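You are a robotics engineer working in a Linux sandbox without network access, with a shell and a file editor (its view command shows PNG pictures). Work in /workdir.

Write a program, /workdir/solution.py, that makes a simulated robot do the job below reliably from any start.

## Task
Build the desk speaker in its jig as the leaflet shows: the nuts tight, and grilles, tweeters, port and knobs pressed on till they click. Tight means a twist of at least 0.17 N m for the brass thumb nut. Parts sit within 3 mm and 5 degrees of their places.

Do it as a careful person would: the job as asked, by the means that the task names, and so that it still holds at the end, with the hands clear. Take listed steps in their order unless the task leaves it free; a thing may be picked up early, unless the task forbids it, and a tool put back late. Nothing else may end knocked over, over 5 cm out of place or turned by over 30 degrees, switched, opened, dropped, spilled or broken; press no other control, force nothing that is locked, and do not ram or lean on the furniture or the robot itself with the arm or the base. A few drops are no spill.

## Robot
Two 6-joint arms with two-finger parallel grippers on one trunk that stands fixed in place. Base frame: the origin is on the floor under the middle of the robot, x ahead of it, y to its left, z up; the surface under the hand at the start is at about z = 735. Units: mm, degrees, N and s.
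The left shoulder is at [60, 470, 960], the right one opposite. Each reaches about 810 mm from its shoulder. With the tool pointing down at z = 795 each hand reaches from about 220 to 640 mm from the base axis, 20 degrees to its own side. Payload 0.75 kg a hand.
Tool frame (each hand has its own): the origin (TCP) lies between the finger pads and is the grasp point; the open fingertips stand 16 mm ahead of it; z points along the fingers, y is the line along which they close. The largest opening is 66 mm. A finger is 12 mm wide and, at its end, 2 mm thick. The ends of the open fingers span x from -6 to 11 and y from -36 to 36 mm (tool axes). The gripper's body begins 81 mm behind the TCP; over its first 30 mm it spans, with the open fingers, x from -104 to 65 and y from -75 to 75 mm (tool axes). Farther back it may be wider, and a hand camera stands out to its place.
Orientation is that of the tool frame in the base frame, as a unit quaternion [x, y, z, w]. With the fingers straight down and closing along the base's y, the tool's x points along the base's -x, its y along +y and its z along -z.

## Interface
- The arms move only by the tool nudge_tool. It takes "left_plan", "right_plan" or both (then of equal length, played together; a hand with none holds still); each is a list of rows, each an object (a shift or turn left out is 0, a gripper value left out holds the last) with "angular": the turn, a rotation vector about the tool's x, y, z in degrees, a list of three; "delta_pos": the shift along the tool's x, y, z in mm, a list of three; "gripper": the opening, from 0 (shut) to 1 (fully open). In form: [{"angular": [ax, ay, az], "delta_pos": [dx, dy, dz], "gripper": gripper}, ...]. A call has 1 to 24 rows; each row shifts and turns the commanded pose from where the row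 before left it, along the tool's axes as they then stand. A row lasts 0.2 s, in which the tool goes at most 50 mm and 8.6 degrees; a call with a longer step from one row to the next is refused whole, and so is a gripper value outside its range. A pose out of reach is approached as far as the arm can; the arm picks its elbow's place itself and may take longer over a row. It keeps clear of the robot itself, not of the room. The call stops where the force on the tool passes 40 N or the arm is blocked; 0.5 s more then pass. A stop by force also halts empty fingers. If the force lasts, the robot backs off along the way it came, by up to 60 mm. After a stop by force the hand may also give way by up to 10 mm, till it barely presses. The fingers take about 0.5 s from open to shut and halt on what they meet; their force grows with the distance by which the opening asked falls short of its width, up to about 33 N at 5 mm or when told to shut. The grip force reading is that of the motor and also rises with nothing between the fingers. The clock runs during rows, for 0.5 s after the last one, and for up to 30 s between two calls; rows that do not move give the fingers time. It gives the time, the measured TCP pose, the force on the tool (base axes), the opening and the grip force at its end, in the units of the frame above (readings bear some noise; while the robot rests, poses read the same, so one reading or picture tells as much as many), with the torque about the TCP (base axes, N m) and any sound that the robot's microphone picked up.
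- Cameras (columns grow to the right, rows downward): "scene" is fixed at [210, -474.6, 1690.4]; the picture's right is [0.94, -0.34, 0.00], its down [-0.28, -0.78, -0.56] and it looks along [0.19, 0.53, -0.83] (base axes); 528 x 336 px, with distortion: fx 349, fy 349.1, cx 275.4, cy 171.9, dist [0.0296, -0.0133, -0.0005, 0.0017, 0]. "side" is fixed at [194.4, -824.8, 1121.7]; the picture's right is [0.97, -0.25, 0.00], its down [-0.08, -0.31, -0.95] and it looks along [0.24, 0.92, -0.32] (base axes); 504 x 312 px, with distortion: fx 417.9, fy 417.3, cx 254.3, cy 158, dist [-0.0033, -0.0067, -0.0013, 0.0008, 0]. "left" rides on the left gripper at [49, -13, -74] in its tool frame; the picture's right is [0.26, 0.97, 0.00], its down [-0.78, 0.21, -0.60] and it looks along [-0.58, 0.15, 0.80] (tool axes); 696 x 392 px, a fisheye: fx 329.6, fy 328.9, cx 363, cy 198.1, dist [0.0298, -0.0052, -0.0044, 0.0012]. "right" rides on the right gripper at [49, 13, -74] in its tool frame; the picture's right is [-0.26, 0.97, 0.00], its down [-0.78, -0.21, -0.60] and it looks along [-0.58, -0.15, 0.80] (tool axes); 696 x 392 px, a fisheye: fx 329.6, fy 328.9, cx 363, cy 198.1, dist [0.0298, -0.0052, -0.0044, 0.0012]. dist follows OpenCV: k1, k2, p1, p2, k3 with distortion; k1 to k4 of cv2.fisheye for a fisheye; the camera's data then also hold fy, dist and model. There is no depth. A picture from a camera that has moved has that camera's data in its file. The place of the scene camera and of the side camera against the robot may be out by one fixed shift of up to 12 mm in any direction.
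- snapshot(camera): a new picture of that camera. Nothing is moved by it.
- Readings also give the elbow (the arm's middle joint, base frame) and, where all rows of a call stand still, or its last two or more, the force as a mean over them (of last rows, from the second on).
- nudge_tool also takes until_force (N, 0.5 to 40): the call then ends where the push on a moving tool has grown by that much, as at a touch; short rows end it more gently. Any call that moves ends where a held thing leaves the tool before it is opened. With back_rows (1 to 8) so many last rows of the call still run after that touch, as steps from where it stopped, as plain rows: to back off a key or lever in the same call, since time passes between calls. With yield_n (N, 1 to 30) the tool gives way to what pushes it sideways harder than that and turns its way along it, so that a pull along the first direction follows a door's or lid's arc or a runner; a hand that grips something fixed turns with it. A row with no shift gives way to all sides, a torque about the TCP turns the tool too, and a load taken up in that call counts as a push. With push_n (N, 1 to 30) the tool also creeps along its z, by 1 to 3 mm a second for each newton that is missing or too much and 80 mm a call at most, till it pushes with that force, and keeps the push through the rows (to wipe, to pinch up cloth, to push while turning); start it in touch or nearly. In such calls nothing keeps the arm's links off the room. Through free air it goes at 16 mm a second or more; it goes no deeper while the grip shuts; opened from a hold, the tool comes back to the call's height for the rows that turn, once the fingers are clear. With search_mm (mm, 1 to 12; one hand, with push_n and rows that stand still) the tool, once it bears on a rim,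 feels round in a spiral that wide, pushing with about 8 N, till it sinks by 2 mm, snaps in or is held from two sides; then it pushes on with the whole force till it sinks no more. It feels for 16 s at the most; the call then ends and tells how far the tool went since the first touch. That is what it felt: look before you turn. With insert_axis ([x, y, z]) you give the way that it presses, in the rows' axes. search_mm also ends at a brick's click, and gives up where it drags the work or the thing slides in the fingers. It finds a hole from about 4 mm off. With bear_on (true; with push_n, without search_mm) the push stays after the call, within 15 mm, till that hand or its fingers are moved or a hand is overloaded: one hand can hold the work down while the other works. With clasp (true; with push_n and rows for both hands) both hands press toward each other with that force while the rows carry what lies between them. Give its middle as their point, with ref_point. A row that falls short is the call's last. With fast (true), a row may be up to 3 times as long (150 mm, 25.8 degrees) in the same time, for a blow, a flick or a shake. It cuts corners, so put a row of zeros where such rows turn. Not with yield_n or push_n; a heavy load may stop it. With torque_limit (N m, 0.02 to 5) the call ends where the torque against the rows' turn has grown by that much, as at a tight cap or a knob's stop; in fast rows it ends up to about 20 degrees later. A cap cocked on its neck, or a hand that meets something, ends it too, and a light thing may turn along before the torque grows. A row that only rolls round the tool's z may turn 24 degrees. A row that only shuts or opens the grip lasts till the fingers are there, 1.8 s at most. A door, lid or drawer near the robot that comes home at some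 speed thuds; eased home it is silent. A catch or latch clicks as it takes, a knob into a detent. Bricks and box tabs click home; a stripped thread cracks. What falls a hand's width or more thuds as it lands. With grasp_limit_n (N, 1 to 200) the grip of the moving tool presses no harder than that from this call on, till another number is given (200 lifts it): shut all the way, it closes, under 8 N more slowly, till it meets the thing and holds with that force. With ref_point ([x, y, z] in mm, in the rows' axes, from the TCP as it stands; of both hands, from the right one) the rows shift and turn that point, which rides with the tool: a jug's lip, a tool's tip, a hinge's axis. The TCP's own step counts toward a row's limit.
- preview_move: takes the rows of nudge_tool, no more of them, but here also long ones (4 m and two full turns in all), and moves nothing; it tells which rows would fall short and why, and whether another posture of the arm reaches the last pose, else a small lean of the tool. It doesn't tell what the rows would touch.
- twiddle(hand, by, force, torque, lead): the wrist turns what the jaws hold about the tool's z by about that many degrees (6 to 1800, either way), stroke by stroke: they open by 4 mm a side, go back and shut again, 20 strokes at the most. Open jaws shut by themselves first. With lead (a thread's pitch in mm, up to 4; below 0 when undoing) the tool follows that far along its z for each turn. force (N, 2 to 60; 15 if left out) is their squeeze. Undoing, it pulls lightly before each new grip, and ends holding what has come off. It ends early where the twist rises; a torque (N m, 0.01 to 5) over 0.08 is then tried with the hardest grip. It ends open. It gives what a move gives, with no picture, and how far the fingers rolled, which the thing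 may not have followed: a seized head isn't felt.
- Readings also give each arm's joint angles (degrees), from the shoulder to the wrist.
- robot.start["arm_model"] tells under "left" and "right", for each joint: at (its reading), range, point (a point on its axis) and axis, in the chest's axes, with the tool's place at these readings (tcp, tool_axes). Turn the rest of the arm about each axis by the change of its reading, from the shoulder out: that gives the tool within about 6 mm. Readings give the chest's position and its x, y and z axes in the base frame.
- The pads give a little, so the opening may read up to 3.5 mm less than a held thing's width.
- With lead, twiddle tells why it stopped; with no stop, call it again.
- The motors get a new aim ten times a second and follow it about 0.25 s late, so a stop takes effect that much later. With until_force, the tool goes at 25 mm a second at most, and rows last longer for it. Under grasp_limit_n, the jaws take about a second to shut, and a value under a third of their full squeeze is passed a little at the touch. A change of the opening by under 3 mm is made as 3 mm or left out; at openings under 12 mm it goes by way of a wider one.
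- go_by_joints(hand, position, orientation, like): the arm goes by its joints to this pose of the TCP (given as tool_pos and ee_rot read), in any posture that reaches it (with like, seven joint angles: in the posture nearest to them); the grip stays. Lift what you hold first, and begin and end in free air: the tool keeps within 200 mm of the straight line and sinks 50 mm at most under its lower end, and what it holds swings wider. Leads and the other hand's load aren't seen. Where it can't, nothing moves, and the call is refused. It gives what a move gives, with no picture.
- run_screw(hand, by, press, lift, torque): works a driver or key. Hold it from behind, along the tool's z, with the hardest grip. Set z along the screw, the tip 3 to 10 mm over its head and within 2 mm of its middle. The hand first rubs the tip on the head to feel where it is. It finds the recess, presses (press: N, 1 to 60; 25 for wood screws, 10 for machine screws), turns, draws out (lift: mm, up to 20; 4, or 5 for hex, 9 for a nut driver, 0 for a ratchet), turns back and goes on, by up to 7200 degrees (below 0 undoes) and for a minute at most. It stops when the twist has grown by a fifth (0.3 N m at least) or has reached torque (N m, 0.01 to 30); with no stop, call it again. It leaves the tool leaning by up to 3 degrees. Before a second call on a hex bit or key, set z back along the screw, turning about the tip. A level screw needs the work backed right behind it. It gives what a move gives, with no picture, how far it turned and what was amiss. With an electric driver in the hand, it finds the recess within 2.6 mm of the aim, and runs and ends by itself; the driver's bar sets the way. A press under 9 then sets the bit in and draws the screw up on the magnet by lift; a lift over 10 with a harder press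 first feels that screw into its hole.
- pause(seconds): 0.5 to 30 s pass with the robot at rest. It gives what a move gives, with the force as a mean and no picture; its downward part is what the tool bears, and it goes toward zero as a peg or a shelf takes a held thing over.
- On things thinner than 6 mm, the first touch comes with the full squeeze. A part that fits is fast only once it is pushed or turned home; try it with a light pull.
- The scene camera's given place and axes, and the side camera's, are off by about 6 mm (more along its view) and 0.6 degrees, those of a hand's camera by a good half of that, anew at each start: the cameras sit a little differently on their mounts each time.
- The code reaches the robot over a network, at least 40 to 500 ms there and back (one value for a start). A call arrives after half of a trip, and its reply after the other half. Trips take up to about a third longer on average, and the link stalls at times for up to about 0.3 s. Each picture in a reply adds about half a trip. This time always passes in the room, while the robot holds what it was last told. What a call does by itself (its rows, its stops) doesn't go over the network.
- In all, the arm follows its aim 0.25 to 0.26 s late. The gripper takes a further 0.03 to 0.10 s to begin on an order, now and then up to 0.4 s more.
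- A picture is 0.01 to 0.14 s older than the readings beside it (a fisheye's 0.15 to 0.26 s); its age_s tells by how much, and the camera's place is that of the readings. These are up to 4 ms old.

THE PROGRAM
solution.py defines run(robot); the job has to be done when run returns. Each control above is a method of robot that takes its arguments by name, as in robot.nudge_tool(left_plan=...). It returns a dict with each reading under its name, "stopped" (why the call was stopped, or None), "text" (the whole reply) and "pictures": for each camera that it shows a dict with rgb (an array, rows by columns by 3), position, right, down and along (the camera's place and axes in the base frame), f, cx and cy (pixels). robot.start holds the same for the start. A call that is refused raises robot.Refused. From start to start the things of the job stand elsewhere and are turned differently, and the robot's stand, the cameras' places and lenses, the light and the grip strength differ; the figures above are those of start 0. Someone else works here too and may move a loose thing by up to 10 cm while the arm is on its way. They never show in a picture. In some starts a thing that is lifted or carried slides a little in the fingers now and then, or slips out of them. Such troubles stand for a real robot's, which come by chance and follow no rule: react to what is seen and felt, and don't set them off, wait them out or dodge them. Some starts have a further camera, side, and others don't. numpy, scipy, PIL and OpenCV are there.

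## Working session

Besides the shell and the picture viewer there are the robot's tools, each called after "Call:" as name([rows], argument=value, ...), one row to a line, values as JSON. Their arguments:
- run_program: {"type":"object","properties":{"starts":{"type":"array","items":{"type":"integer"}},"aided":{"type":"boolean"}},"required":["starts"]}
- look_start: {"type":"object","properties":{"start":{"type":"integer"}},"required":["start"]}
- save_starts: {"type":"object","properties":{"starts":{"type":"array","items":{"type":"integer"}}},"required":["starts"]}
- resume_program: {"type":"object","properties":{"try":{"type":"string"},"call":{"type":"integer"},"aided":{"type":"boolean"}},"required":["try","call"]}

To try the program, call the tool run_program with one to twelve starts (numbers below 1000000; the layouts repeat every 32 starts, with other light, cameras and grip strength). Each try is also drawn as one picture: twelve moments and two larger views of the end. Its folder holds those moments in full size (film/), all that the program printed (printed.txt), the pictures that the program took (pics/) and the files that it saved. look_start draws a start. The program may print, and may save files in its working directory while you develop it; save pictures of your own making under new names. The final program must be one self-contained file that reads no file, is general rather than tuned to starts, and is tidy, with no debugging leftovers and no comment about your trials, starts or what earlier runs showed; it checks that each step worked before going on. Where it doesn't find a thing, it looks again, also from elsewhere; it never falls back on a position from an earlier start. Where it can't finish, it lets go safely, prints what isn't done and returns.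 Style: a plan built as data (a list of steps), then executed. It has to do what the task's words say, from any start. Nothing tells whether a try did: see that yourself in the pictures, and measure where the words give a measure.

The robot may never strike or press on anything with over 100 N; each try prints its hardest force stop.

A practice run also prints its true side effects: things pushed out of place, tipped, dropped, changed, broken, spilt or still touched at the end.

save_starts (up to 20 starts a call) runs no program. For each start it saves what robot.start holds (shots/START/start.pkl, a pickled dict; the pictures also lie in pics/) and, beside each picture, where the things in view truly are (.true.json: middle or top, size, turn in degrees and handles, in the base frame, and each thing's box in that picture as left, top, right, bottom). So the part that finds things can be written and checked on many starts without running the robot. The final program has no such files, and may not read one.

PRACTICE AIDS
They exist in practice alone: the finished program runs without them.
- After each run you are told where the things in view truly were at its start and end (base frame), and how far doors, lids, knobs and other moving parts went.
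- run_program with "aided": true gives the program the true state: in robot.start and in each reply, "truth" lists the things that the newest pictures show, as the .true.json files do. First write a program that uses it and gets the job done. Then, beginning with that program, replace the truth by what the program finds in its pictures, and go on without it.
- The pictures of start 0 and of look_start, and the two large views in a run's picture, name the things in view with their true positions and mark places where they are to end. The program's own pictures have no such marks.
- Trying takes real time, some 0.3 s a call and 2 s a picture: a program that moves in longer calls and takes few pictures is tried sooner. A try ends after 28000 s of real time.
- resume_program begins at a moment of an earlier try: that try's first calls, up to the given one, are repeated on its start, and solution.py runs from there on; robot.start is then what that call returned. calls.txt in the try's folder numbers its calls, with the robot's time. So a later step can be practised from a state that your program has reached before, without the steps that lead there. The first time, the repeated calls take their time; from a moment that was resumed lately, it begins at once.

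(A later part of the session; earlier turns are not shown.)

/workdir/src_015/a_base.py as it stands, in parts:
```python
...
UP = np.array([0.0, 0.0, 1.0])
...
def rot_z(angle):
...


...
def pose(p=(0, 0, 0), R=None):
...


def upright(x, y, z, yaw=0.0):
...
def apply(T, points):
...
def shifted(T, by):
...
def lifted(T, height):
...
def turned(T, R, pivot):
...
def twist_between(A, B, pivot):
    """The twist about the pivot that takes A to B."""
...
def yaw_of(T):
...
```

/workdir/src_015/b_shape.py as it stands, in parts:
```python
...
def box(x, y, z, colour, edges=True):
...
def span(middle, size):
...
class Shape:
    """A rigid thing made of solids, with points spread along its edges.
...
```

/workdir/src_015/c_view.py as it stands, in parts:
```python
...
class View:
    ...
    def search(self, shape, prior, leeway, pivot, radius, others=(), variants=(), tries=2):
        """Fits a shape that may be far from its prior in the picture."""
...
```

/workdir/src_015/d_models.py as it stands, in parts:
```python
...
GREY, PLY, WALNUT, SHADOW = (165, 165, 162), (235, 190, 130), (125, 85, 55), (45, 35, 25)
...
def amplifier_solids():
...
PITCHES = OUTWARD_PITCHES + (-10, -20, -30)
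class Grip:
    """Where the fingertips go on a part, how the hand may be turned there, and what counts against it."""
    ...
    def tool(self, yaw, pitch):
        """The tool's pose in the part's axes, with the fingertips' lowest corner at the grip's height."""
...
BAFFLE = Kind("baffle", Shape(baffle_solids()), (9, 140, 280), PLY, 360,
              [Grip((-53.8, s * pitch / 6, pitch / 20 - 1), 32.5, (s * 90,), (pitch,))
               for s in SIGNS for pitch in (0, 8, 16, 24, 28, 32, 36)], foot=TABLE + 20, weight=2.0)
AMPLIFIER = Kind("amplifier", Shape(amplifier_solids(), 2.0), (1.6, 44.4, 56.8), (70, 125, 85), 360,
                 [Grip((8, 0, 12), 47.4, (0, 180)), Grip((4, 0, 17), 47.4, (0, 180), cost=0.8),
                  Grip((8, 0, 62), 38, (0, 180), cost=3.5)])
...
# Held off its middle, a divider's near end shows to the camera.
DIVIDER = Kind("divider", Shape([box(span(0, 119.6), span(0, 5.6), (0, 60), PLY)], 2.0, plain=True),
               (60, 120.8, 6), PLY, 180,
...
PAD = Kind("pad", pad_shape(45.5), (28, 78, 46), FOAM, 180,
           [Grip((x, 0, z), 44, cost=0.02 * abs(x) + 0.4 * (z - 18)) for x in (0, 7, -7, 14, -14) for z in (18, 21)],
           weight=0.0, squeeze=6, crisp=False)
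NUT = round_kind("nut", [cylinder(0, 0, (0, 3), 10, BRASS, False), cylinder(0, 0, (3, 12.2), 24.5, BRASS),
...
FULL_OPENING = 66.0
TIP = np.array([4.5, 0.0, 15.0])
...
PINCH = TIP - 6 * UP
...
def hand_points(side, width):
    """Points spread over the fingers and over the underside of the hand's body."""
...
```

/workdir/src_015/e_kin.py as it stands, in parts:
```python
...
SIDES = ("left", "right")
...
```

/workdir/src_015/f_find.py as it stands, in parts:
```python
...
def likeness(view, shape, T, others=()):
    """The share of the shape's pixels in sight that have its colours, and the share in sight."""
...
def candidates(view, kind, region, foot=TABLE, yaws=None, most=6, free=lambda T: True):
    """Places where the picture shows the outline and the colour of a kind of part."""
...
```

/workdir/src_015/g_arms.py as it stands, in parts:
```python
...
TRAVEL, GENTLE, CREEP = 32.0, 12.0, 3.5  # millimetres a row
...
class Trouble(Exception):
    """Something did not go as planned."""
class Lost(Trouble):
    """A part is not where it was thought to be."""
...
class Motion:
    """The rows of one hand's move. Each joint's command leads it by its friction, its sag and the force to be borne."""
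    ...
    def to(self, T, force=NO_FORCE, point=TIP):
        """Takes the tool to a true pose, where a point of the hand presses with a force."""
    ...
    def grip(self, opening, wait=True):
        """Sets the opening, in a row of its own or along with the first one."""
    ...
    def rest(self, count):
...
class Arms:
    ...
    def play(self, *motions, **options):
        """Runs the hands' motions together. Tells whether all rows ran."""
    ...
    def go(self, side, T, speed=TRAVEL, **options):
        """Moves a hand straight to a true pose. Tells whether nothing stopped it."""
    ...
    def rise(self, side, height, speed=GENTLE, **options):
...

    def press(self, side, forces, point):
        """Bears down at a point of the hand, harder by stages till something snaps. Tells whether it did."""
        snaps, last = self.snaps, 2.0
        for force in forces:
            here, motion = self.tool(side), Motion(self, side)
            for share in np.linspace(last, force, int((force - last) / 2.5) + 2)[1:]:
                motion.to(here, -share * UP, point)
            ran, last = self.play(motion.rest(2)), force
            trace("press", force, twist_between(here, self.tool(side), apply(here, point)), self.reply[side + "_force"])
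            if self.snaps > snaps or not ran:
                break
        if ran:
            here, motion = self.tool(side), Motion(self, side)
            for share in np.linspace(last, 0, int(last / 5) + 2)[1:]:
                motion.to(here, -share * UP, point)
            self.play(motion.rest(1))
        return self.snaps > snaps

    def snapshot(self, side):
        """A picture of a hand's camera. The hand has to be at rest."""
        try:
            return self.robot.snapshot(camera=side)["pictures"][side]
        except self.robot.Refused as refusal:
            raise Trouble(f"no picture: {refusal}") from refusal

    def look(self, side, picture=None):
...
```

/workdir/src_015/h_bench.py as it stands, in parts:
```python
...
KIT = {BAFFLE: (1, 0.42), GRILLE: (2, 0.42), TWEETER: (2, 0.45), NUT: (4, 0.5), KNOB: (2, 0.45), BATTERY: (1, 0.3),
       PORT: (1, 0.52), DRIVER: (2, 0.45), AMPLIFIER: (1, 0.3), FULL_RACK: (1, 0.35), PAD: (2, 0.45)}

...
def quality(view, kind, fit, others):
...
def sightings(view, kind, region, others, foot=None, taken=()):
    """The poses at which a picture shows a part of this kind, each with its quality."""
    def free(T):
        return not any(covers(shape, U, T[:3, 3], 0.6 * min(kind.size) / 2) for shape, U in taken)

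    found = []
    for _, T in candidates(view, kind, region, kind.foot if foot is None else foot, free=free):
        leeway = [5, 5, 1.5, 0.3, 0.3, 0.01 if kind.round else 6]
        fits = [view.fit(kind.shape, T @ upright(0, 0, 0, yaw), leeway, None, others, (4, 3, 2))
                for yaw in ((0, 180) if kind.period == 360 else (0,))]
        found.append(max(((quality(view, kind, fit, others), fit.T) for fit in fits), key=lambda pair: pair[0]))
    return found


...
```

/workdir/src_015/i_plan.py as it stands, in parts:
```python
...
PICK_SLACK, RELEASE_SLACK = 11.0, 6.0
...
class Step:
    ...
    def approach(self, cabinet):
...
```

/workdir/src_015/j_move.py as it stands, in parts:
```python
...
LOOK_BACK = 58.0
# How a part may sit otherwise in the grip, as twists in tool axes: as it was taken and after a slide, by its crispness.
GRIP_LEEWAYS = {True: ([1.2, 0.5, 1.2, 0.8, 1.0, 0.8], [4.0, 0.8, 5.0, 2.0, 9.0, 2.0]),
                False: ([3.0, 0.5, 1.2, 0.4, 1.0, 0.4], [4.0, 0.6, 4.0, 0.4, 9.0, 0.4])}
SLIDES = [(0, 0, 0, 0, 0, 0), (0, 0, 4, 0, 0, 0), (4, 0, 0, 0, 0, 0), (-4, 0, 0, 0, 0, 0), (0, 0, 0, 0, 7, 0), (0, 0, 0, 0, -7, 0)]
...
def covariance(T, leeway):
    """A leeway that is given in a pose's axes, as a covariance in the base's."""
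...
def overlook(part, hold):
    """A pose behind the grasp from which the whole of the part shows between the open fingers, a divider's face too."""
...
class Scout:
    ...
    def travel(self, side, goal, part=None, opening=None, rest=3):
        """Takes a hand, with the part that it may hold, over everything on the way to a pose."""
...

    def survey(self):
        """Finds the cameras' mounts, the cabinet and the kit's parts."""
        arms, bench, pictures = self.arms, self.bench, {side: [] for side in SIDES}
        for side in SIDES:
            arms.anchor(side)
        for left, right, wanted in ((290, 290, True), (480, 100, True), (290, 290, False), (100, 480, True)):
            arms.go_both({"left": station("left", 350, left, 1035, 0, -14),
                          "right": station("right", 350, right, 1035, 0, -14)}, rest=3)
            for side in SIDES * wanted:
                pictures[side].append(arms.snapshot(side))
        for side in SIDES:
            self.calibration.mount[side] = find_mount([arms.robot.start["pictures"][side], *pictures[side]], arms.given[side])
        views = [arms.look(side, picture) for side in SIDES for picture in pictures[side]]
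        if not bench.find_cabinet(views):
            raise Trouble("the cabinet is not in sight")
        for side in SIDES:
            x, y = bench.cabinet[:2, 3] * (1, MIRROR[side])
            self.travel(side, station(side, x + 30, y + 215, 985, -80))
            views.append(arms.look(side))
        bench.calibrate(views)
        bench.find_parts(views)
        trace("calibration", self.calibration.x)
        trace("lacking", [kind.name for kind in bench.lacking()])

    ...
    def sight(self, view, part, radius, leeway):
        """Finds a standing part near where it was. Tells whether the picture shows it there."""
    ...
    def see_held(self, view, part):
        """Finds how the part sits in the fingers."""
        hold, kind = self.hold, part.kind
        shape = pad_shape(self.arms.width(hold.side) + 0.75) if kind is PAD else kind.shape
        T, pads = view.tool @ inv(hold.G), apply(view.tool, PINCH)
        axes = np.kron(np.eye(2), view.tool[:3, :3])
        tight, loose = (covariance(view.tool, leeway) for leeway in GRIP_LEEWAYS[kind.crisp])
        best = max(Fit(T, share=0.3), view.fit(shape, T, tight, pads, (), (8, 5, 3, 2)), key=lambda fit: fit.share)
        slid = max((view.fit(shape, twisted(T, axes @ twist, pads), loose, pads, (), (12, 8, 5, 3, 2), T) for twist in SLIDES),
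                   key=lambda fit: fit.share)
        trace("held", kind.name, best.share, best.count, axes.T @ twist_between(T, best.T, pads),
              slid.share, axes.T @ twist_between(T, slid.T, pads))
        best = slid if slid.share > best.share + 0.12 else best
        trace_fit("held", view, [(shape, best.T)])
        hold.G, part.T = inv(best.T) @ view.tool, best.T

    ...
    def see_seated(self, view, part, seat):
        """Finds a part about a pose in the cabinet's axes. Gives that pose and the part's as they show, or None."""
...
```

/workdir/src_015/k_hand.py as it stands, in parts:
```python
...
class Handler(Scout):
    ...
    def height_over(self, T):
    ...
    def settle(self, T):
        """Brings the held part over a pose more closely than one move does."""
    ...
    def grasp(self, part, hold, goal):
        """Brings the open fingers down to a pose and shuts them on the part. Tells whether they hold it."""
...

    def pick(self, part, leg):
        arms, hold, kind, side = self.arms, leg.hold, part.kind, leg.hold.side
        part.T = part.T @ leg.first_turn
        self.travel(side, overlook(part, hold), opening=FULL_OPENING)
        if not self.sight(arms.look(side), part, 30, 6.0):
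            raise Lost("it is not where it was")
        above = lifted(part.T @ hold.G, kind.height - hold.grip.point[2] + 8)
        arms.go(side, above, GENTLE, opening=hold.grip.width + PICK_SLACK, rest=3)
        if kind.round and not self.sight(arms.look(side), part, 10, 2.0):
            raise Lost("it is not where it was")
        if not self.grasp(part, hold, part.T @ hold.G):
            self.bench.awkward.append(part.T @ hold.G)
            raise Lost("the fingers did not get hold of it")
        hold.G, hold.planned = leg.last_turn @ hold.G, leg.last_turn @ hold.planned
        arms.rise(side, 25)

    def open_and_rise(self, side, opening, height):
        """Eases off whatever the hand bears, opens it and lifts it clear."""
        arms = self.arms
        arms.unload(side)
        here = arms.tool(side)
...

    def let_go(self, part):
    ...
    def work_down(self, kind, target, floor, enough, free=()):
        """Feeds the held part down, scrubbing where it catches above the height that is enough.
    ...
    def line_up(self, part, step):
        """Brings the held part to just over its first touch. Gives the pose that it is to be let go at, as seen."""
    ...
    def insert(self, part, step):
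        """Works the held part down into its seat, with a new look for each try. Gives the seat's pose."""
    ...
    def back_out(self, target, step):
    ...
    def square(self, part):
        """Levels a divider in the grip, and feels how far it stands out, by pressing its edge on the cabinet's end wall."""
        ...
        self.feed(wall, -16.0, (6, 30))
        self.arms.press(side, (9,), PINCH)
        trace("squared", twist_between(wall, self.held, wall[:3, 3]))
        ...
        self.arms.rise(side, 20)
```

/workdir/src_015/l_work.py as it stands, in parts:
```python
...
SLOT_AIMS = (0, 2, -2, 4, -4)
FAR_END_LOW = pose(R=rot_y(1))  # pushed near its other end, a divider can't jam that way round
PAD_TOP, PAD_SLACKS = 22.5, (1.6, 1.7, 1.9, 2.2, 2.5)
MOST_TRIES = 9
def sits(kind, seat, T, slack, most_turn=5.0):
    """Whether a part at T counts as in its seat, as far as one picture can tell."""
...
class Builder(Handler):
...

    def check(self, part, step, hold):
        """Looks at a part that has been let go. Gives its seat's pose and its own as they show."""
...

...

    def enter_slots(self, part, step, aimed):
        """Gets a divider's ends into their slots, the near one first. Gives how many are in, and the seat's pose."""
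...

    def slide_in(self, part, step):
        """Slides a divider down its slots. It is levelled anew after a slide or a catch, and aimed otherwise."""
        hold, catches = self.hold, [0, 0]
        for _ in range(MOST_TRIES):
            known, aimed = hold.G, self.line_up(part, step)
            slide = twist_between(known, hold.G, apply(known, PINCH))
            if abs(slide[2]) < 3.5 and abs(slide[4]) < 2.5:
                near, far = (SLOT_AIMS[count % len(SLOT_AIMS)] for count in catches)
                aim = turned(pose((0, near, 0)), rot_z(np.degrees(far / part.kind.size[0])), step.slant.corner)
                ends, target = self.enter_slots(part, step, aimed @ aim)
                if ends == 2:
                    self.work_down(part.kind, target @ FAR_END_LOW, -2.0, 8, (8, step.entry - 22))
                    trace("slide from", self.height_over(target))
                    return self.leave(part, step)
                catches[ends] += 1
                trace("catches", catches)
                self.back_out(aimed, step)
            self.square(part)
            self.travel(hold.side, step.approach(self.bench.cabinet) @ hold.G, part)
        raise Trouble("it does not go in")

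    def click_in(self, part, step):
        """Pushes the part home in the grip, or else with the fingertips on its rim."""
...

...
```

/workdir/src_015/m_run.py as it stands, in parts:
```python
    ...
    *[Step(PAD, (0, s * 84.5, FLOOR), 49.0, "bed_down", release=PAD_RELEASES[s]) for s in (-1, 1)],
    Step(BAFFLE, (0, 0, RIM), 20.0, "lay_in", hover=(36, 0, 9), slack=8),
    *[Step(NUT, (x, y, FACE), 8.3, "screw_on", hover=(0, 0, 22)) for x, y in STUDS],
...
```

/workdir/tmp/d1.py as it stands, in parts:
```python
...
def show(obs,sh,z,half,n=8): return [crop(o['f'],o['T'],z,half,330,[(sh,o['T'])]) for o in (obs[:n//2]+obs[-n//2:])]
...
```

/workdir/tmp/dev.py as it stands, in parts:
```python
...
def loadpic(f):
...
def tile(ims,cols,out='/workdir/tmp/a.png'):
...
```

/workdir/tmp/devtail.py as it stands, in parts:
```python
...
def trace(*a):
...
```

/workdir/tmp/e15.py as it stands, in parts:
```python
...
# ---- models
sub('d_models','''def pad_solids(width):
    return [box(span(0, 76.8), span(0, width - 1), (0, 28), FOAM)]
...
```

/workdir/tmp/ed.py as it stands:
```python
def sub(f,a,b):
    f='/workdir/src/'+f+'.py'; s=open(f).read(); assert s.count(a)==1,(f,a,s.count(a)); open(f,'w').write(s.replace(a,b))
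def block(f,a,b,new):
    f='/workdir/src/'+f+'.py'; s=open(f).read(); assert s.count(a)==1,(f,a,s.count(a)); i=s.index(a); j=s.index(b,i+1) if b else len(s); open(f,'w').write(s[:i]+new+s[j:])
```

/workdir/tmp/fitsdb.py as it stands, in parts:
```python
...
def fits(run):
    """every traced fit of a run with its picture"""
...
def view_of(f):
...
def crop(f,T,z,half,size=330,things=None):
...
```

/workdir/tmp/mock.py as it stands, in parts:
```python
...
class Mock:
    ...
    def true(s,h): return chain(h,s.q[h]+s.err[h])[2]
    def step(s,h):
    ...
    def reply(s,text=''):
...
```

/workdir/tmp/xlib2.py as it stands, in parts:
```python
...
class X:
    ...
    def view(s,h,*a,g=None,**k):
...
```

```bash
cd /workdir/tmp; cat > e30.py <<'EOF'
exec(open('ed.py').read())
# divider
sub('d_models','box(span(0, 119.6), span(0, 5.6), (0, 60), PLY)','box(span(0, 120), span(0, 4.9), (0, 60), PLY)')
sub('j_move','''# How a part may sit otherwise in the grip, as twists in tool axes: as it was taken and after a slide, by its crispness.''',
 '''# How a part may sit otherwise in the grip, as it was taken and after a slide: twists in tool axes if crisp, else in its own.''')
sub('j_move','False: ([3.0, 0.5, 1.2, 0.4, 1.0, 0.4], [4.0, 0.6, 4.0, 0.4, 9.0, 0.4])}','False: ([3.0, 0.5, 0.6, 0.4, 1.0, 0.4], [4.0, 0.6, 2.5, 0.4, 9.0, 0.4])}')
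sub('j_move','tight, loose = (covariance(view.tool, leeway) for leeway in GRIP_LEEWAYS[kind.crisp])','tight, loose = (covariance(view.tool if kind.crisp else T, leeway) for leeway in GRIP_LEEWAYS[kind.crisp])')
block('l_work','    def slide_in(self, part, step):','    def click_in(','''    def slide_in(self, part, step):
        """Slides a divider down its slots. After a catch it is levelled anew, and aimed otherwise."""
        hold, catches = self.hold, [0, 0]
        for _ in range(MOST_TRIES):
            aimed = self.line_up(part, step)
            near, far = (SLOT_AIMS[count % len(SLOT_AIMS)] for count in catches)
            aim = turned(pose((0, near, 0)), rot_z(np.degrees(far / part.kind.size[0])), step.slant.corner)
            ends, target = self.enter_slots(part, step, aimed @ aim)
            if ends == 2:
                self.work_down(part.kind, target @ FAR_END_LOW, -2.0, 8, (8, step.entry - 22))
                trace("slide from", self.height_over(target))
                return self.leave(part, step)
            catches[ends] += 1
            trace("catches", catches)
            self.back_out(aimed, step)
            self.square(part)
            self.travel(hold.side, step.approach(self.bench.cabinet) @ hold.G, part)
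        raise Trouble("it does not go in")

''')
block('g_arms','    def press(self, side, forces, point):','    def snapshot(','''    def press(self, side, forces, point, slide=np.zeros(3)):
        """Bears down at a point of the hand, harder by stages till something snaps. Tells whether it did.

        slide: how far the hand is moved along during a stage."""
        snaps, last = self.snaps, 2.0
        for force in forces:
            here, motion = self.tool(side), Motion(self, side)
            for share in np.linspace(0, 1, int((force - last) / 2.5 + np.linalg.norm(slide) / 2) + 2)[1:]:
                motion.to(shifted(here, share * slide), -(last + share * (force - last)) * UP, point)
            ran, last = self.play(motion.rest(2)), force
            trace("press", force, twist_between(here, self.tool(side), apply(here, point)), self.reply[side + "_force"])
            if self.snaps > snaps or not ran:
                break
        if ran:
            here, motion = self.tool(side), Motion(self, side)
            for force in np.linspace(last, 0, int(last / 5) + 2)[1:]:
                motion.to(here, -force * UP, point)
            self.play(motion.rest(1))
        return self.snaps > snaps

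''')
sub('k_hand','self.arms.press(side, (9,), PINCH)','self.arms.press(side, (9,), PINCH, 8 * wall[:3, 0])')
# amplifier
sub('d_models','Shape(amplifier_solids(), 2.0)','Shape(amplifier_solids(), 2.0, plain=True)')
sub('h_bench','for yaw in ((0, 180) if kind.period == 360 else (0,))]','for yaw in range(0, kind.period, 90)]')
# pad
sub('d_models','''[Grip((x, 0, z), 44, cost=0.02 * abs(x) + 0.4 * (z - 18)) for x in (0, 7, -7, 14, -14) for z in (18, 21)],
           weight=0.0, squeeze=6, crisp=False)''','''[Grip((x, 0, z), 44, pitches=[pitch for pitch in PITCHES if abs(x - 0.85 * pitch) <= 22],
                 cost=0.02 * abs(x) + 0.4 * (z - 18)) for x in (0, 7, -7, 14, -14) for z in (18, 21)],
           weight=0.0, squeeze=6, crisp=False)''')
sub('l_work','PAD_TOP, PAD_SLACKS = 22.5, (1.6, 1.7, 1.9, 2.2, 2.5)','PAD_TOP, PAD_SLACKS = 23.5, (1.6, 1.7, 1.9, 2.2, 2.5, 2.8, 3.1)')
block('l_work','    def check(self, part, step, hold):','    def enter_slots(','''    def find_seated(self, part, step, hold):
        """Looks at a part that has been let go. Gives its seat's pose and its own as they show."""
        part.T, hold.G = self.bench.cabinet @ step.seat, hold.planned
        seen = self.see_seated(self.look_over(part, hold), part, step.seat)
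        if seen is None:
            raise Lost("it is not in its seat")
        return seen

    def check(self, part, step, hold):
        if not sits(part.kind, *self.find_seated(part, step, hold), step.slack):
            raise Trouble("it sits askew")

    def leave(self, part, step):
        """Lets the part go, and makes sure that it sits in its seat."""
        hold = self.hold
        self.let_go(part)
        self.check(part, step, hold)

    def lay_in(self, part, step):
        self.insert(part, step)
        self.leave(part, step)

    def bed_down(self, part, step):
        """Lays a pad in. Nothing guides it, so it is shifted by its top till it lies true."""
        hold, lean, allowance = self.hold, step.release[:3, :3], np.zeros(3)
        self.settle(self.insert(part, step))
        self.let_go(part)
        for count, slack in enumerate(PAD_SLACKS):
            seat, T = self.find_seated(part, step, hold)
            if sits(PAD, seat, T, slack, 3.5):
                return
            allowance -= (count > 0) * np.clip((T - seat)[:3, 3], -3, 3) * (0.5, 0.5, 0)
            hold.G = lifted(hold.planned, PAD_TOP - hold.grip.point[2])
            goal = turned(T @ hold.G, lean, apply(T @ hold.G, TIP))
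            self.close_in(hold.side, lifted(goal, 14), hold.grip.width + RELEASE_SLACK - 0.5)
            if self.grasp(part, hold, goal):
                self.arms.rise(hold.side, 4.5, CREEP)
                self.settle(shifted(seat, allowance) @ pose((0, 0, 4.5), lean))
                self.let_go(part)
        self.check(part, step, hold)

''')
# pick
sub('j_move','''    def survey(self):''','''    def close_in(self, side, goal, opening):
        """Takes an empty hand a short way to a pose: straight where nothing is in between."""
        arms, relief = self.arms, self.bench.relief()
        path, points = arms.path(side, arms.tool(side), goal), hand_points(side, opening)
        depths = [relief.depths(apply(path(s), points))[1] for s in np.linspace(0, 1, 12)]
        if max(depths) > max(0, depths[-1]):
            arms.go(side, lifted(goal, (arms.tool(side) - goal)[2, 3]), GENTLE, opening=opening)
        arms.go(side, goal, GENTLE, opening=opening, rest=3)

    def look_over(self, part, hold):
        """A picture from behind a grasp."""
        T = overlook(part, hold)
        depth = self.bench.relief().depths(apply(T, hand_points(hold.side, FULL_OPENING)))[2]
        self.travel(hold.side, lifted(T, max(0, depth + 4)), opening=FULL_OPENING)
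        return self.arms.look(hold.side)

    def survey(self):''')
block('k_hand','    def pick(self, part, leg):','    def open_and_rise(','''    def pick(self, part, leg):
        arms, hold, kind, side = self.arms, leg.hold, part.kind, leg.hold.side
        part.T = part.T @ leg.first_turn
        found = self.sight(self.look_over(part, hold), part, 30, 6.0)
        if found:
            self.close_in(side, lifted(part.T @ hold.G, kind.height - hold.grip.point[2] + 8), hold.grip.width + PICK_SLACK)
            found = not kind.round or self.sight(arms.look(side), part, 10, 2.0)
        if not (found and self.grasp(part, hold, part.T @ hold.G)):
            self.bench.awkward.append(part.T @ hold.G)
            raise Lost("the fingers did not get hold of it" if found else "it is not where it was")
        hold.G, hold.planned = leg.last_turn @ hold.G, leg.last_turn @ hold.planned
        arms.rise(side, 25)

''')
# baffle
sub('m_run','hover=(36, 0, 9), slack=8','hover=(36, 0, 28), slack=8')
sub('d_models','32.5, (s * 90,), (pitch,))','32.5, (s * 90,), (pitch,), 0.4 * max(0, pitch - 28))')
EOF
python e30.py; python build.py x:all; python r2.py 4,5,6 2>&1 | cut -c1-200; python t16.py 2>&1 | cut -c1-250
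```

```text
4 pad (430, 80) l 3.9 p16 g[-7, 0, 18] yaw-1 str580 st0 d[-3, 0, 7, 18] | r 2.1 p0 g[-14, 0, 18] yaw0 str577 st0 d[-7, -3, 5, 17]
4 pad (480, -70) r 1.7 p0 g[0, 0, 18] yaw0 str520 st0 d[-7, -3, 5, 17]
4 pad (480, -20) r 1.8 p0 g[0, 0, 18] yaw0 str550 st0 d[-7, -3, 5, 17]
4 pad (480, 30) r 1.9 p0 g[-7, 0, 18] yaw0 str578 st0 d[-7, -3, 5, 17]
4 pad (480, 80) l 7.8 p24 g[0, 0, 18] yaw-1 str594 st0 d[0, 3, 10, 19] | r 3.7 p16 g[0, 0, 18] yaw-1 str580 st0 d[-3, 0, 7, 18]
4 pad (480, 130) l 3.2 p8 g[-14, 0, 18] yaw-0 str583 st0 d[-5, -2, 6, 17] | r 14.8 p32 g[7, 0, 21] yaw-1 str593 st0 d[1, 3, 9, 18]
4 pad (530, 30) r 3.6 p16 g[0, 0, 18] yaw-1 str577 st0 d[-3, 0, 7, 18]
4 pad (530, 80) r 7.1 p24 g[0, 0, 21] yaw-1 str594 st0 d[-3, 0, 7, 16]
4 pad (530, 130) l 5.8 p24 g[0, 0, 21] yaw-1 str586 st0 d[-3, 0, 7, 16]
5 pad (430, 80) l 1.8 p0 g[0, 0, 18] yaw0 str474 st0 d[-7, -3, 5, 17]
5 pad (480, -70) l 3.1 p8 g[-14, 0, 18] yaw0 str582 st0 d[-5, -2, 6, 17] | r 14.5 p32 g[7, 0, 21] yaw1 str591 st0 d[1, 3, 9, 18]
5 pad (480, -20) l 1.8 p0 g[0, 0, 18] yaw0 str577 st0 d[-7, -3, 5, 17]
5 pad (480, 30) l 1.8 p0 g[0, 0, 18] yaw0 str544 st0 d[-7, -3, 5, 17]
5 pad (480, 80) l 1.7 p0 g[0, 0, 18] yaw0 str514 st0 d[-7, -3, 5, 17]
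5 pad (480, 130) l 1.7 p0 g[0, 0, 18] yaw0 str488 st0 d[-7, -3, 5, 17]
5 pad (530, 30) l 1.9 p0 g[-7, 0, 18] yaw0 str578 st0 d[-7, -3, 5, 17]
5 pad (530, 80) l 1.7 p0 g[0, 0, 18] yaw0 str556 st0 d[-7, -3, 5, 17]
5 pad (530, 130) l 1.7 p0 g[0, 0, 18] yaw0 str532 st0 d[-7, -3, 5, 17]
6 baffle (430, 80) l 0.5 p0 g[-53, 0, -1] yaw-90 str509 st0 d[-42, -42, 0, 0] | r 1.6 p28 g[-53, 4, 0] yaw90 str558 st0 d[-43, -43, -1, -1]
6 baffle (480, -70) l 5.6 p32 g[-53, -5, 0] yaw-90 str570 st0 d[-43, -43, -1, -1] | r 0.5 p0 g[-53, 0, -1] yaw90 str549 st0 d[-42, -42, 0, 0]
6 baffle (480, -20) l 1.4 p24 g[-53, -4, 0] yaw-90 str552 st0 d[-43, -43, -1, -1] | r 1.0 p16 g[-53, 2, 0] yaw90 str543 st0 d[-43, -43, 0, 0]
6 baffle (480, 30) l 1.0 p16 g[-53, -2, 0] yaw-90 str536 st0 d[-43, -43, 0, 0] | r 1.6 p28 g[-53, 4, 0] yaw90 str549 st0 d[-43, -43, -1, -1]
6 baffle (480, 80) l 0.5 p0 g[-53, 0, -1] yaw-90 str541 st0 d[-42, -42, 0, 0] | r 7.0 p36 g[-53, 6, 0] yaw90 str568 st0 d[-41, -38, -1, -1]
6 baffle (480, 130) l 0.5 p0 g[-53, 0, -1] yaw-90 str506 st0 d[-42, -42, 0, 0]
6 baffle (530, 30) l 1.6 p24 g[-53, -4, 0] yaw-90 str553 st0 d[-43, -43, -1, -1] | r 7.3 p36 g[-53, 6, 0] yaw90 str566 st0 d[-41, -38, -1, -1]
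6 baffle (530, 80) l 1.1 p16 g[-53, -2, 0] yaw-90 str539 st0 d[-43, -43, 0, 0]
6 baffle (530, 130) l 0.6 p0 g[-53, 0, -1] yaw-90 str543 st0 d[-42, -42, 0, 0]
64 [1.03 0.99 0.98] [ 285.43 -152.15  986.09]
[(np.float32(0.55), array([368., -81.]), 92), (np.float32(0.46), array([467.,  -7.]), 0), (np.float32(0.39), array([ 391., -163.]), 0), (np.float32(0.39), array([365., -36.]), 100), (np.float32(0.38), array([220., -82.]), 0), (np.float32(0.38), array
[(np.float64(0.22), array([369., -81.]), -85), (np.float64(0.05), array([468.,  -6.]), -93), (np.float64(0.05), array([ 392., -163.]), -89), (np.float64(0.08), array([365., -38.]), -78), (np.float64(0.15), array([220., -82.]), -180), (np.float64(0.05
gap [0.5 0.6 0.6 0.7 0.7 0.7] [ 94.71 109.54  99.53]
0.5188347
67 [0.98 0.94 0.94] [253.85 -95.35 983.89]
[(np.float32(0.53), array([ 500., -166.]), 83), (np.float32(0.49), array([382., -66.]), 92), (np.float32(0.49), array([355., -73.]), 8), (np.float32(0.42), array([266., -49.]), 0), (np.float32(0.39), array([ 508., -117.]), 0), (np.float32(0.38), arra
[(np.float64(0.07), array([ 500., -167.]), -99), (np.float64(0.09), array([383., -66.]), -177), (np.float64(0.28), array([356., -74.]), -176), (np.float64(0.05), array([268., -47.]), 2), (np.float64(0.02), array([ 510., -117.]), -86), (np.float64(0.0
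gap [0.5 0.6 0.6 0.6 0.7 0.7] [81.02 93.86 84.3 ]
0.49122024
70 [1.11 1.06 1.05] [ 264.01 -110.54  983.56]
[(np.float32(0.49), array([ 491., -154.]), 0), (np.float32(0.49), array([266., -52.]), 0), (np.float32(0.48), array([ 422., -157.]), 0), (np.float32(0.47), array([365., -85.]), 100), (np.float32(0.43), array([382., -64.]), 92), (np.float32(0.41), arr
[(np.float64(0.06), array([ 490., -153.]), 179), (np.float64(0.04), array([268., -53.]), 88), (np.float64(0.04), array([ 423., -156.]), -90), (np.float64(0.18), array([362., -84.]), -177), (np.float64(0.09), array([383., -63.]), -179), (np.float64(0.
gap [0.5 0.6 0.6 0.7 0.7 0.7] [ 95.71 107.12  98.26]
0.5262083
```

```bash
cd /workdir/tmp; cat > t26.py <<'EOF'
from fitsdb import *
F=[f for f in fits('015_start18') if f['fit'] in('stray','sight')]
F=[f for f in F if 58<=f['call']<=72]
ims=[]
for f in F:
    v=view_of(f)
    region=np.array([360.7,-73.1])[:,None]+(-60,60)
    best=None
    for s,T in candidates(v,AMPLIFIER,region):
      for yaw in range(0,360,90):
        for name,fit in (('fit',v.fit(AMPLIFIER.shape,T@upright(0,0,0,yaw),[5,5,1.5,.3,.3,6],None,[],(4,3,2))),('wide',v.fit(AMPLIFIER.shape,T@upright(0,0,0,yaw),[5,5,1.5,.3,.3,6],None,[],(12,8,5,3,2))),('search',v.search(AMPLIFIER.shape,T@upright(0,0,0,yaw),[8,8,1.5,.3,.3,6],apply(T,AMPLIFIER.middle),20,[]))):
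            q=quality(v,AMPLIFIER,fit,[])
            if q>.2: print(f['call'],name,round(q,2),round(fit.share,2),np.round(likeness(v,AMPLIFIER.shape,fit.T),2),fit.T[:3,3],round(yaw_of(fit.T)))
            if best is None or q>best[0]: best=(q,fit.T)
    if best: ims.append(crop(f,best[1],30,70,things=[(AMPLIFIER.shape,best[1])])); ims.append(crop(f,best[1],30,70))
cv2.imwrite('a.png',tile(ims,4))
EOF
python t26.py | cut -c1-200
```

```text
60 fit 0.31 0.49 [0.64 1.  ] [347.83 -71.7  734.82] 0
60 wide 0.31 0.49 [0.64 1.  ] [347.86 -71.7  734.94] 0
60 search 0.31 0.49 [0.64 1.  ] [347.84 -71.7  734.95] 0
60 search 0.2 0.36 [0.56 1.  ] [341.35 -67.23 735.29] 89
60 fit 0.25 0.4 [0.62 1.  ] [347.18 -71.63 735.13] -179
60 wide 0.26 0.41 [0.62 1.  ] [347.25 -71.61 735.24] -179
60 search 0.33 0.56 [0.58 1.  ] [364.02 -71.26 734.92] -178
64 wide 0.55 0.75 [0.73 1.  ] [361.52 -74.09 735.81] -178
64 search 0.56 0.76 [0.73 1.  ] [361.52 -74.05 735.75] -178
64 fit 0.22 0.37 [0.6 1. ] [368.81 -81.4  734.97] -85
64 wide 0.22 0.37 [0.6 1. ] [368.84 -81.39 734.94] -85
64 search 0.22 0.37 [0.6 1. ] [368.84 -81.34 735.01] -85
64 wide 0.24 0.4 [0.59 1.  ] [361.17 -41.44 734.47] -179
64 search 0.24 0.4 [0.59 1.  ] [361.11 -41.55 734.61] -179
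64 search 0.24 0.4 [0.6 1. ] [361.41 -41.42 734.29] 180
67 search 0.66 0.83 [0.79 1.  ] [360.9  -73.83 735.51] -178
67 search 0.32 0.52 [0.61 1.  ] [345.28 -74.4  735.08] 3
67 fit 0.28 0.45 [0.62 1.  ] [355.95 -74.29 735.23] -176
67 wide 0.66 0.84 [0.79 1.  ] [360.72 -73.86 735.86] -178
67 search 0.65 0.83 [0.79 1.  ] [360.78 -73.86 735.78] -178
67 wide 0.22 0.37 [0.59 0.99] [358.92 -41.38 735.04] -175
67 search 0.22 0.37 [0.59 0.99] [358.82 -41.4  735.19] -175
70 search 0.62 0.8 [0.77 1.  ] [361.95 -74.56 735.82] -177
70 wide 0.24 0.36 [0.65 0.94] [368.23 -83.   735.11] -87
70 search 0.25 0.38 [0.65 0.94] [368.26 -82.97 735.05] -87
70 search 0.62 0.8 [0.77 1.  ] [362.   -74.53 735.67] -178
70 wide 0.2 0.35 [0.59 1.  ] [359.56 -41.75 734.85] -173
70 search 0.2 0.35 [0.58 1.  ] [359.45 -41.79 734.91] -172
70 search 0.21 0.37 [0.57 1.  ] [ 363.72 -106.46  735.58] -176Traceback (most recent call last):
  File "/workdir/tmp/t26.py", line 16, in <module>
    cv2.imwrite('a.png',tile(ims,4))
    ~~~~~~~~~~~^^^^^^^^^^^^^^^^^^^^^
cv2.error: OpenCV(4.12.0) /io/opencv/modules/imgcodecs/src/loadsave.cpp:1146: error: (-215:Assertion failed) !_img.empty() in function 'imwrite'
```

```bash
cd /workdir/tmp; cat dev.py; ls /workdir/runs/015_start18/pics | head -8; ls /workdir/tmp | tr '\n' ' '
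```

```text
import sys,glob,pickle,json,time
for f in sorted(glob.glob('/workdir/src/[a-z]_*.py')): exec(compile(open(f).read(),f,'exec'))
np.set_printoptions(suppress=True,precision=2,linewidth=200)
def loadpic(f):
    p=json.load(open(f.replace('.png','.json')))
    p={k:(np.array(v) if isinstance(v,list) else v) for k,v in p.items()}
    p['rgb']=cv2.imread(f)[...,::-1].copy(); return p
def campose(p): return pose(p['position'],Rotation.from_matrix(np.array([p['right'],p['down'],p['along']]).T).as_matrix())
def overlay(view,things,s=2,box=None,others=(),gamma=.8,rgb=None):
    im=view.image if rgb is None else rgb
    im=(255*(np.clip(im,0,255)/255.)**gamma*np.where(view.free,1,.8)[...,None]).astype(np.uint8)[...,::-1]
    x0,y0,x1,y1=box or (0,0,*view.size)
    z=cv2.warpAffine(im,np.array([[s,0,-x0*s],[0,s,-y0*s]],float),(int((x1-x0)*s),int((y1-y0)*s)),flags=cv2.INTER_CUBIC)
    for i,(sh,T) in enumerate(things):
        rows,st=sh.seen(view,T,[t for j,t in enumerate(things) if j!=i]+list(others),most=5000)
        if not len(rows): continue
        px,n=view.normals(apply(T,rows[:,:3]),rows[:,3:6]@T[:3,:3].T); off,m=view.edge_offsets(px,n,st,2)
        for p,o,k in zip(px,off,m): cv2.circle(z,tuple(np.rint((p-[x0,y0])*s*16).astype(int)),14,(0,255,0) if abs(o)<1 and k>.02 else (255,0,255),-1,cv2.LINE_AA,4)
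    return z
def tile(ims,cols,out='/workdir/tmp/a.png'):
    ims=list(ims)
    while len(ims)%cols: ims.append(np.zeros_like(ims[0]))
    cv2.imwrite(out,np.vstack([np.hstack(ims[i:i+cols]) for i in range(0,len(ims),cols)]))
def trace(*a): print(*[np.round(x,2) if isinstance(x,(float,np.ndarray)) else x for x in a])
NAMES={'amplifier':'control amplifier','battery':'battery pack','divider':'ply divider','pad':'damping pad','baffle':'front baffle','nut':'brass thumb nut','driver':'full range driver','grille':'driver grille','tweeter':'small tweeter'}
def trace_fit(*a): pass
000_left.json
000_left.png
000_right.json
000_right.png
000_scene.json
000_scene.png
000_side.json
000_side.png
a.png b.png build.py cs.sh ct.py d1.py d2.py d3.py d4.py det0.pkl det2.pkl dev.py devtail.py dims.py div.pkl e15.py e15b.py e15c.py e15d.py e30.py ed.py f1.py f2.py fing.py fits.pkl fitsdb.py fr.py fr2.py fs1.py geo.py j1.py j2.py j3.py j4.py j5.py ke.py kin.py l2.py lg.py m0.png m1.png med_left.png med_right.png mock.py mont.py n1.pkl n1.py n2.py n3.py n4.py n5.py o1.txt o2.txt obl.py obl_driver.pkl obl_grille.pkl obl_knob.pkl obl_nut.pkl obl_port.pkl obl_tweeter.pkl ov.py p1.py pad.pkl pad1.py pad2.py pad3.py plot.py pm.py pm2.py pm3.py pnp0.py q1.py q2.py q3.py q4.py q5.py q6.py q7.py r1.py r2.py r3.py r4.py r5.py r6.py r7.py rect039.png rect044.png s0_left.png s0_right.png s0_scene.png s0_side.png sv.pkl t1.py t15.py t16.py t17.py t18.py t19.py t2.py t20.py t21.py t22.py t23.py t24.py t25.py t26.py t3.py t4.py tr.sh truths.py v1.py v2.py x10.py x11.py x12.py x9.py xbuild.py xlib.py xlib2.py zoom.py 
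```

```bash
cd /workdir/tmp; cat > replay.py <<'EOF'
"""replays a run's logged replies to the present code (as long as it makes the same kind of calls)"""
from dev import *
import os
class Replay:
    class Refused(Exception): pass
    def __init__(self,run):
        self.L=[l for l in pickle.load(open(f'/workdir/runs/{run}/log.pkl','rb')) if 'fit' not in l]
        self.files=sorted((f for f in glob.glob(f'/workdir/runs/{run}/pics/*.png') if not os.path.basename(f).startswith('000')),key=lambda f:int(os.path.basename(f).split('_')[0]))
        self.start=dict(self.L[0]['start']); self.start['pictures']={s:dict(self.start['pictures'][s],rgb=loadpic(f'/workdir/runs/{run}/pics/000_{s}.png')['rgb']) for s in SIDES}
        self.i=0; self.k=0
    def __getattr__(self,name):
        def call(**kw):
            self.i+=1; l=self.L[self.i]; assert l['name']==name,(self.i,l['name'],name)
            if 'refused' in l: raise self.Refused(l['refused'])
            r=dict(l['reply'])
            if name=='snapshot':
                c=kw['camera']; r['pictures']={c:dict(r['pictures'][c],rgb=loadpic(self.files[self.k])['rgb'])}; self.k+=1
            return r
        return call
EOF
cat > e31.py <<'EOF'
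exec(open('ed.py').read())
sub('h_bench','''        fits = [view.fit(kind.shape, T @ upright(0, 0, 0, yaw), leeway, None, others, (4, 3, 2))
                for yaw in range(0, kind.period, 90)]
''','''        fits = [view.search(kind.shape, U, leeway, None, 20, others) if kind.shape.plain
                else view.fit(kind.shape, U, leeway, None, others, (4, 3, 2))
                for U in (T @ upright(0, 0, 0, yaw) for yaw in range(0, kind.period, 90))]
''')
EOF
python e31.py
cat > t27.py <<'EOF'
from replay import *
import dev
for run in sys.argv[1:]:
    out=[]
    def tr(*a): out.append(a)
    dev.trace=tr
    t=time.time(); R=Replay(run); b=Builder(R); b.survey()
    truth=[x for l in R.L[:R.i+1] for x in (l.get('reply') or l.get('start') or {}).get('truth',[]) if 'amplifier' in x['name']]
    print(run,'%.0fs'%(time.time()-t),truth[-1]['centre'] if truth else None,[a[1] for a in out if a[0]=='lacking'])
    for a,b_ in zip(out,out[1:]):
        if a[0]=='kind' and a[1] in('amplifier','battery','pad','divider rack','baffle'): print('   ',a[1],b_[1][:4])
EOF
ls /workdir/runs | grep 015 | tr '\n' ' '; R=$(ls /workdir/runs | grep '^015_start[0-9]*$'); (python t27.py $(echo $R | cut -d' ' -f1-6) > o1.txt 2>&1 &  python t27.py $(echo $R | cut -d' ' -f7-) > o2.txt 2>&1; wait); cat o1.txt o2.txt | cut -c1-200
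```

```text
015_start10 015_start12 015_start16 015_start18 015_start19 015_start21 015_start24 015_start25 015_start26 015_start27 015_start4 015_start7 015_start10 66s [363.0, 77.0, 775.0] [[]]
    baffle [([0.94, 0.9, 0.88], [409.0, 408.0]), ([0.48, 0.17], [411.0, 474.0])]
    battery [([0.67, 0.65, 0.6], [282.0, 212.0])]
    amplifier [([0.68, 0.67, 0.67], [362.0, 74.0])]
    divider rack [([0.76, 0.74, 0.7], [571.0, 335.0]), ([0.44], [570.0, 279.0]), ([0.4], [568.0, 257.0])]
    pad [([0.76, 0.72, 0.72], [573.0, 439.0]), ([0.58, 0.41], [565.0, 536.0])]
015_start12 66s [299.0, 304.0, 775.0] [[]]
    baffle [([0.96, 0.96, 0.86], [416.0, 353.0])]
    battery [([0.76, 0.7, 0.69], [398.0, -191.0])]
    amplifier [([0.75, 0.71, 0.71], [305.0, 299.0])]
    divider rack [([0.81, 0.79, 0.7], [576.0, 281.0]), ([0.41], [575.0, 224.0]), ([0.37], [532.0, 279.0])]
    pad [([0.95, 0.89, 0.7], [587.0, 383.0]), ([0.78, 0.69], [588.0, 464.0])]
015_start16 65s [336.0, -33.0, 775.0] [[]]
    baffle [([0.95, 0.94, 0.9], [411.0, 256.0])]
    battery [([0.72, 0.62, 0.6], [356.0, 42.0])]
    amplifier [([0.78, 0.78, 0.74], [336.0, -35.0])]
    divider rack [([0.83, 0.79, 0.69], [571.0, 183.0]), ([0.45], [571.0, 132.0]), ([0.35, 0.11], [572.0, -112.0])]
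    pad [([0.98, 0.83, 0.72], [546.0, 293.0]), ([0.96, 0.73, 0.68], [545.0, 383.0]), ([0.62], [521.0, 280.0]), ([0.47, 0.46], [560.0, 357.0])]
015_start18 65s [360.0, -70.0, 775.0] [[]]
    baffle [([0.94, 0.91, 0.85], [413.0, 306.0])]
    battery [([0.78, 0.68, 0.66], [301.0, 110.0])]
    amplifier [([0.74, 0.66, 0.66], [361.0, -73.0])]
    divider rack [([0.91, 0.89, 0.77], [573.0, 232.0]), ([0.44, 0.35, 0.28], [528.0, 232.0]), ([0.47], [573.0, 178.0])]
    pad [([0.76, 0.68, 0.64], [553.0, 449.0]), ([0.71, 0.63], [540.0, 352.0]), ([0.46], [435.0, 490.0])]
015_start19 60s [390.0, 156.0, 775.0] [[]]
    baffle [([0.9, 0.79, 0.77], [461.0, 406.0])]
    battery [([0.71, 0.67, 0.58], [367.0, 319.0])]
    amplifier [([0.78, 0.74, 0.7], [389.0, 156.0])]
    divider rack [([0.85, 0.83, 0.76], [621.0, 336.0]), ([0.36], [576.0, 334.0]), ([0.36], [578.0, 299.0])]
    pad [([0.93, 0.83, 0.79], [609.0, 446.0]), ([0.88, 0.81, 0.63], [607.0, 527.0])]
015_start21 61s [357.0, 29.0, 775.0] [[]]
    baffle [([0.92, 0.92, 0.91], [413.0, 257.0]), ([0.47, 0.19], [415.0, 323.0])]
    battery [([0.79, 0.78, 0.73], [295.0, 119.0])]
    amplifier [([0.69, 0.69, 0.68], [359.0, 27.0])]
    divider rack [([0.79, 0.74, 0.66], [574.0, 184.0]), ([0.48], [573.0, 139.0]), ([0.38], [572.0, 107.0])]
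    pad [([0.88, 0.78, 0.62], [551.0, 396.0]), ([0.78, 0.78], [554.0, 308.0])]
015_start24 67s [401.0, 128.0, 775.0] [[]]
    baffle [([0.86, 0.78, 0.74], [463.0, 451.0])]
    battery [([0.82, 0.73, 0.65], [329.0, 390.0])]
    amplifier [([0.71, 0.67, 0.66], [402.0, 127.0])]
    divider rack [([0.8, 0.7, 0.7], [622.0, 381.0]), ([0.36, 0.28, 0.16], [578.0, 385.0])]
    pad [([0.98, 0.81], [604.0, 496.0]), ([0.71, 0.63], [594.0, 578.0])]
015_start25 67s [373.0, 151.0, 775.0] [[]]
    baffle [([0.85, 0.71, 0.48], [467.0, 351.0])]
    battery [([0.69, 0.65, 0.58], [339.0, 286.0])]
    amplifier [([0.72, 0.68, 0.62], [377.0, 150.0])]
    divider rack [([0.87, 0.81, 0.75], [625.0, 287.0]), ([0.57, 0.37, 0.12], [581.0, 284.0])]
    pad [([0.73, 0.62, 0.62], [591.0, 407.0]), ([0.67, 0.65, 0.56], [625.0, 475.0]), ([0.69], [574.0, 388.0])]
015_start26 65s [375.0, -12.0, 775.0] [[]]
    baffle [([0.84, 0.79, 0.61], [463.0, 359.0])]
    battery [([0.75, 0.64, 0.59], [345.0, 317.0])]
    amplifier [([0.72, 0.7, 0.7], [374.0, -11.0])]
    divider rack [([0.76, 0.73, 0.68], [622.0, 285.0])]
    pad [([0.89, 0.89, 0.67], [638.0, 480.0]), ([0.81, 0.81, 0.76], [591.0, 414.0]), ([0.69], [572.0, 419.0])]
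015_start27 65s [340.0, -20.0, 775.0] [[]]
    baffle [([0.92, 0.85, 0.84], [404.0, 312.0])]
    battery [([0.79, 0.78, 0.72], [290.0, 281.0])]
    amplifier [([0.77, 0.76, 0.75], [338.0, -17.0])]
    divider rack [([0.84, 0.82, 0.73], [566.0, 241.0]), ([0.39, 0.27], [521.0, 240.0]), ([0.44], [567.0, 184.0])]
    pad [([0.89, 0.79, 0.62], [577.0, 420.0]), ([0.87, 0.83, 0.83], [554.0, 346.0]), ([0.54], [591.0, 342.0])]
015_start4 62s [316.0, 55.0, 775.0] [[]]
    baffle [([0.93, 0.9, 0.88], [405.0, 359.0]), ([0.48], [406.0, 426.0])]
    battery [([0.81, 0.66, 0.6], [281.0, 183.0])]
    amplifier [([0.75, 0.71, 0.71], [311.0, 56.0])]
    divider rack [([0.82, 0.79, 0.75], [566.0, 286.0]), ([0.51], [565.0, 234.0]), ([0.37], [522.0, 286.0])]
    pad [([0.88, 0.74, 0.67], [556.0, 473.0]), ([0.85, 0.58], [576.0, 402.0])]
015_start7 60s [288.0, 324.0, 775.0] [[]]
    baffle [([0.94, 0.9, 0.79], [416.0, 406.0])]
    battery [([0.76, 0.7, 0.6], [355.0, 114.0])]
    amplifier [([0.63, 0.62, 0.62], [294.0, 322.0])]
    divider rack [([0.78, 0.76, 0.75], [577.0, 335.0]), ([0.46], [577.0, 279.0])]
    pad [([0.88, 0.88, 0.85], [577.0, 438.0]), ([0.75, 0.66], [556.0, 512.0])]
```

```bash
cd /workdir/tmp; python - <<'EOF'
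exec(open('ed.py').read())
sub('h_bench','AMPLIFIER: (1, 0.3)','AMPLIFIER: (1, 0.4)')
EOF
python build.py x:all; (timeout 500 python mock.py 6 0,1,2,3,4,5,6 > o1.txt 2>&1 & timeout 500 python mock.py 11 6,7,11,13,15,16,18 > o2.txt 2>&1; wait); tail -n 8 o1.txt o2.txt | cut -c1-220
```

```text
==> o1.txt <==
Traceback (most recent call last):
  File "/workdir/tmp/mock.py", line 73, in <module>
    MOST_TRIES=4; run(m)
                  ~~~^^^
  File "<string>", line 2356, in run
IndexError: list index out of range

==> o2.txt <==
Traceback (most recent call last):
  File "/workdir/tmp/mock.py", line 73, in <module>
    MOST_TRIES=4; run(m)
                  ~~~^^^
  File "<string>", line 2356, in run
IndexError: list index out of range
```

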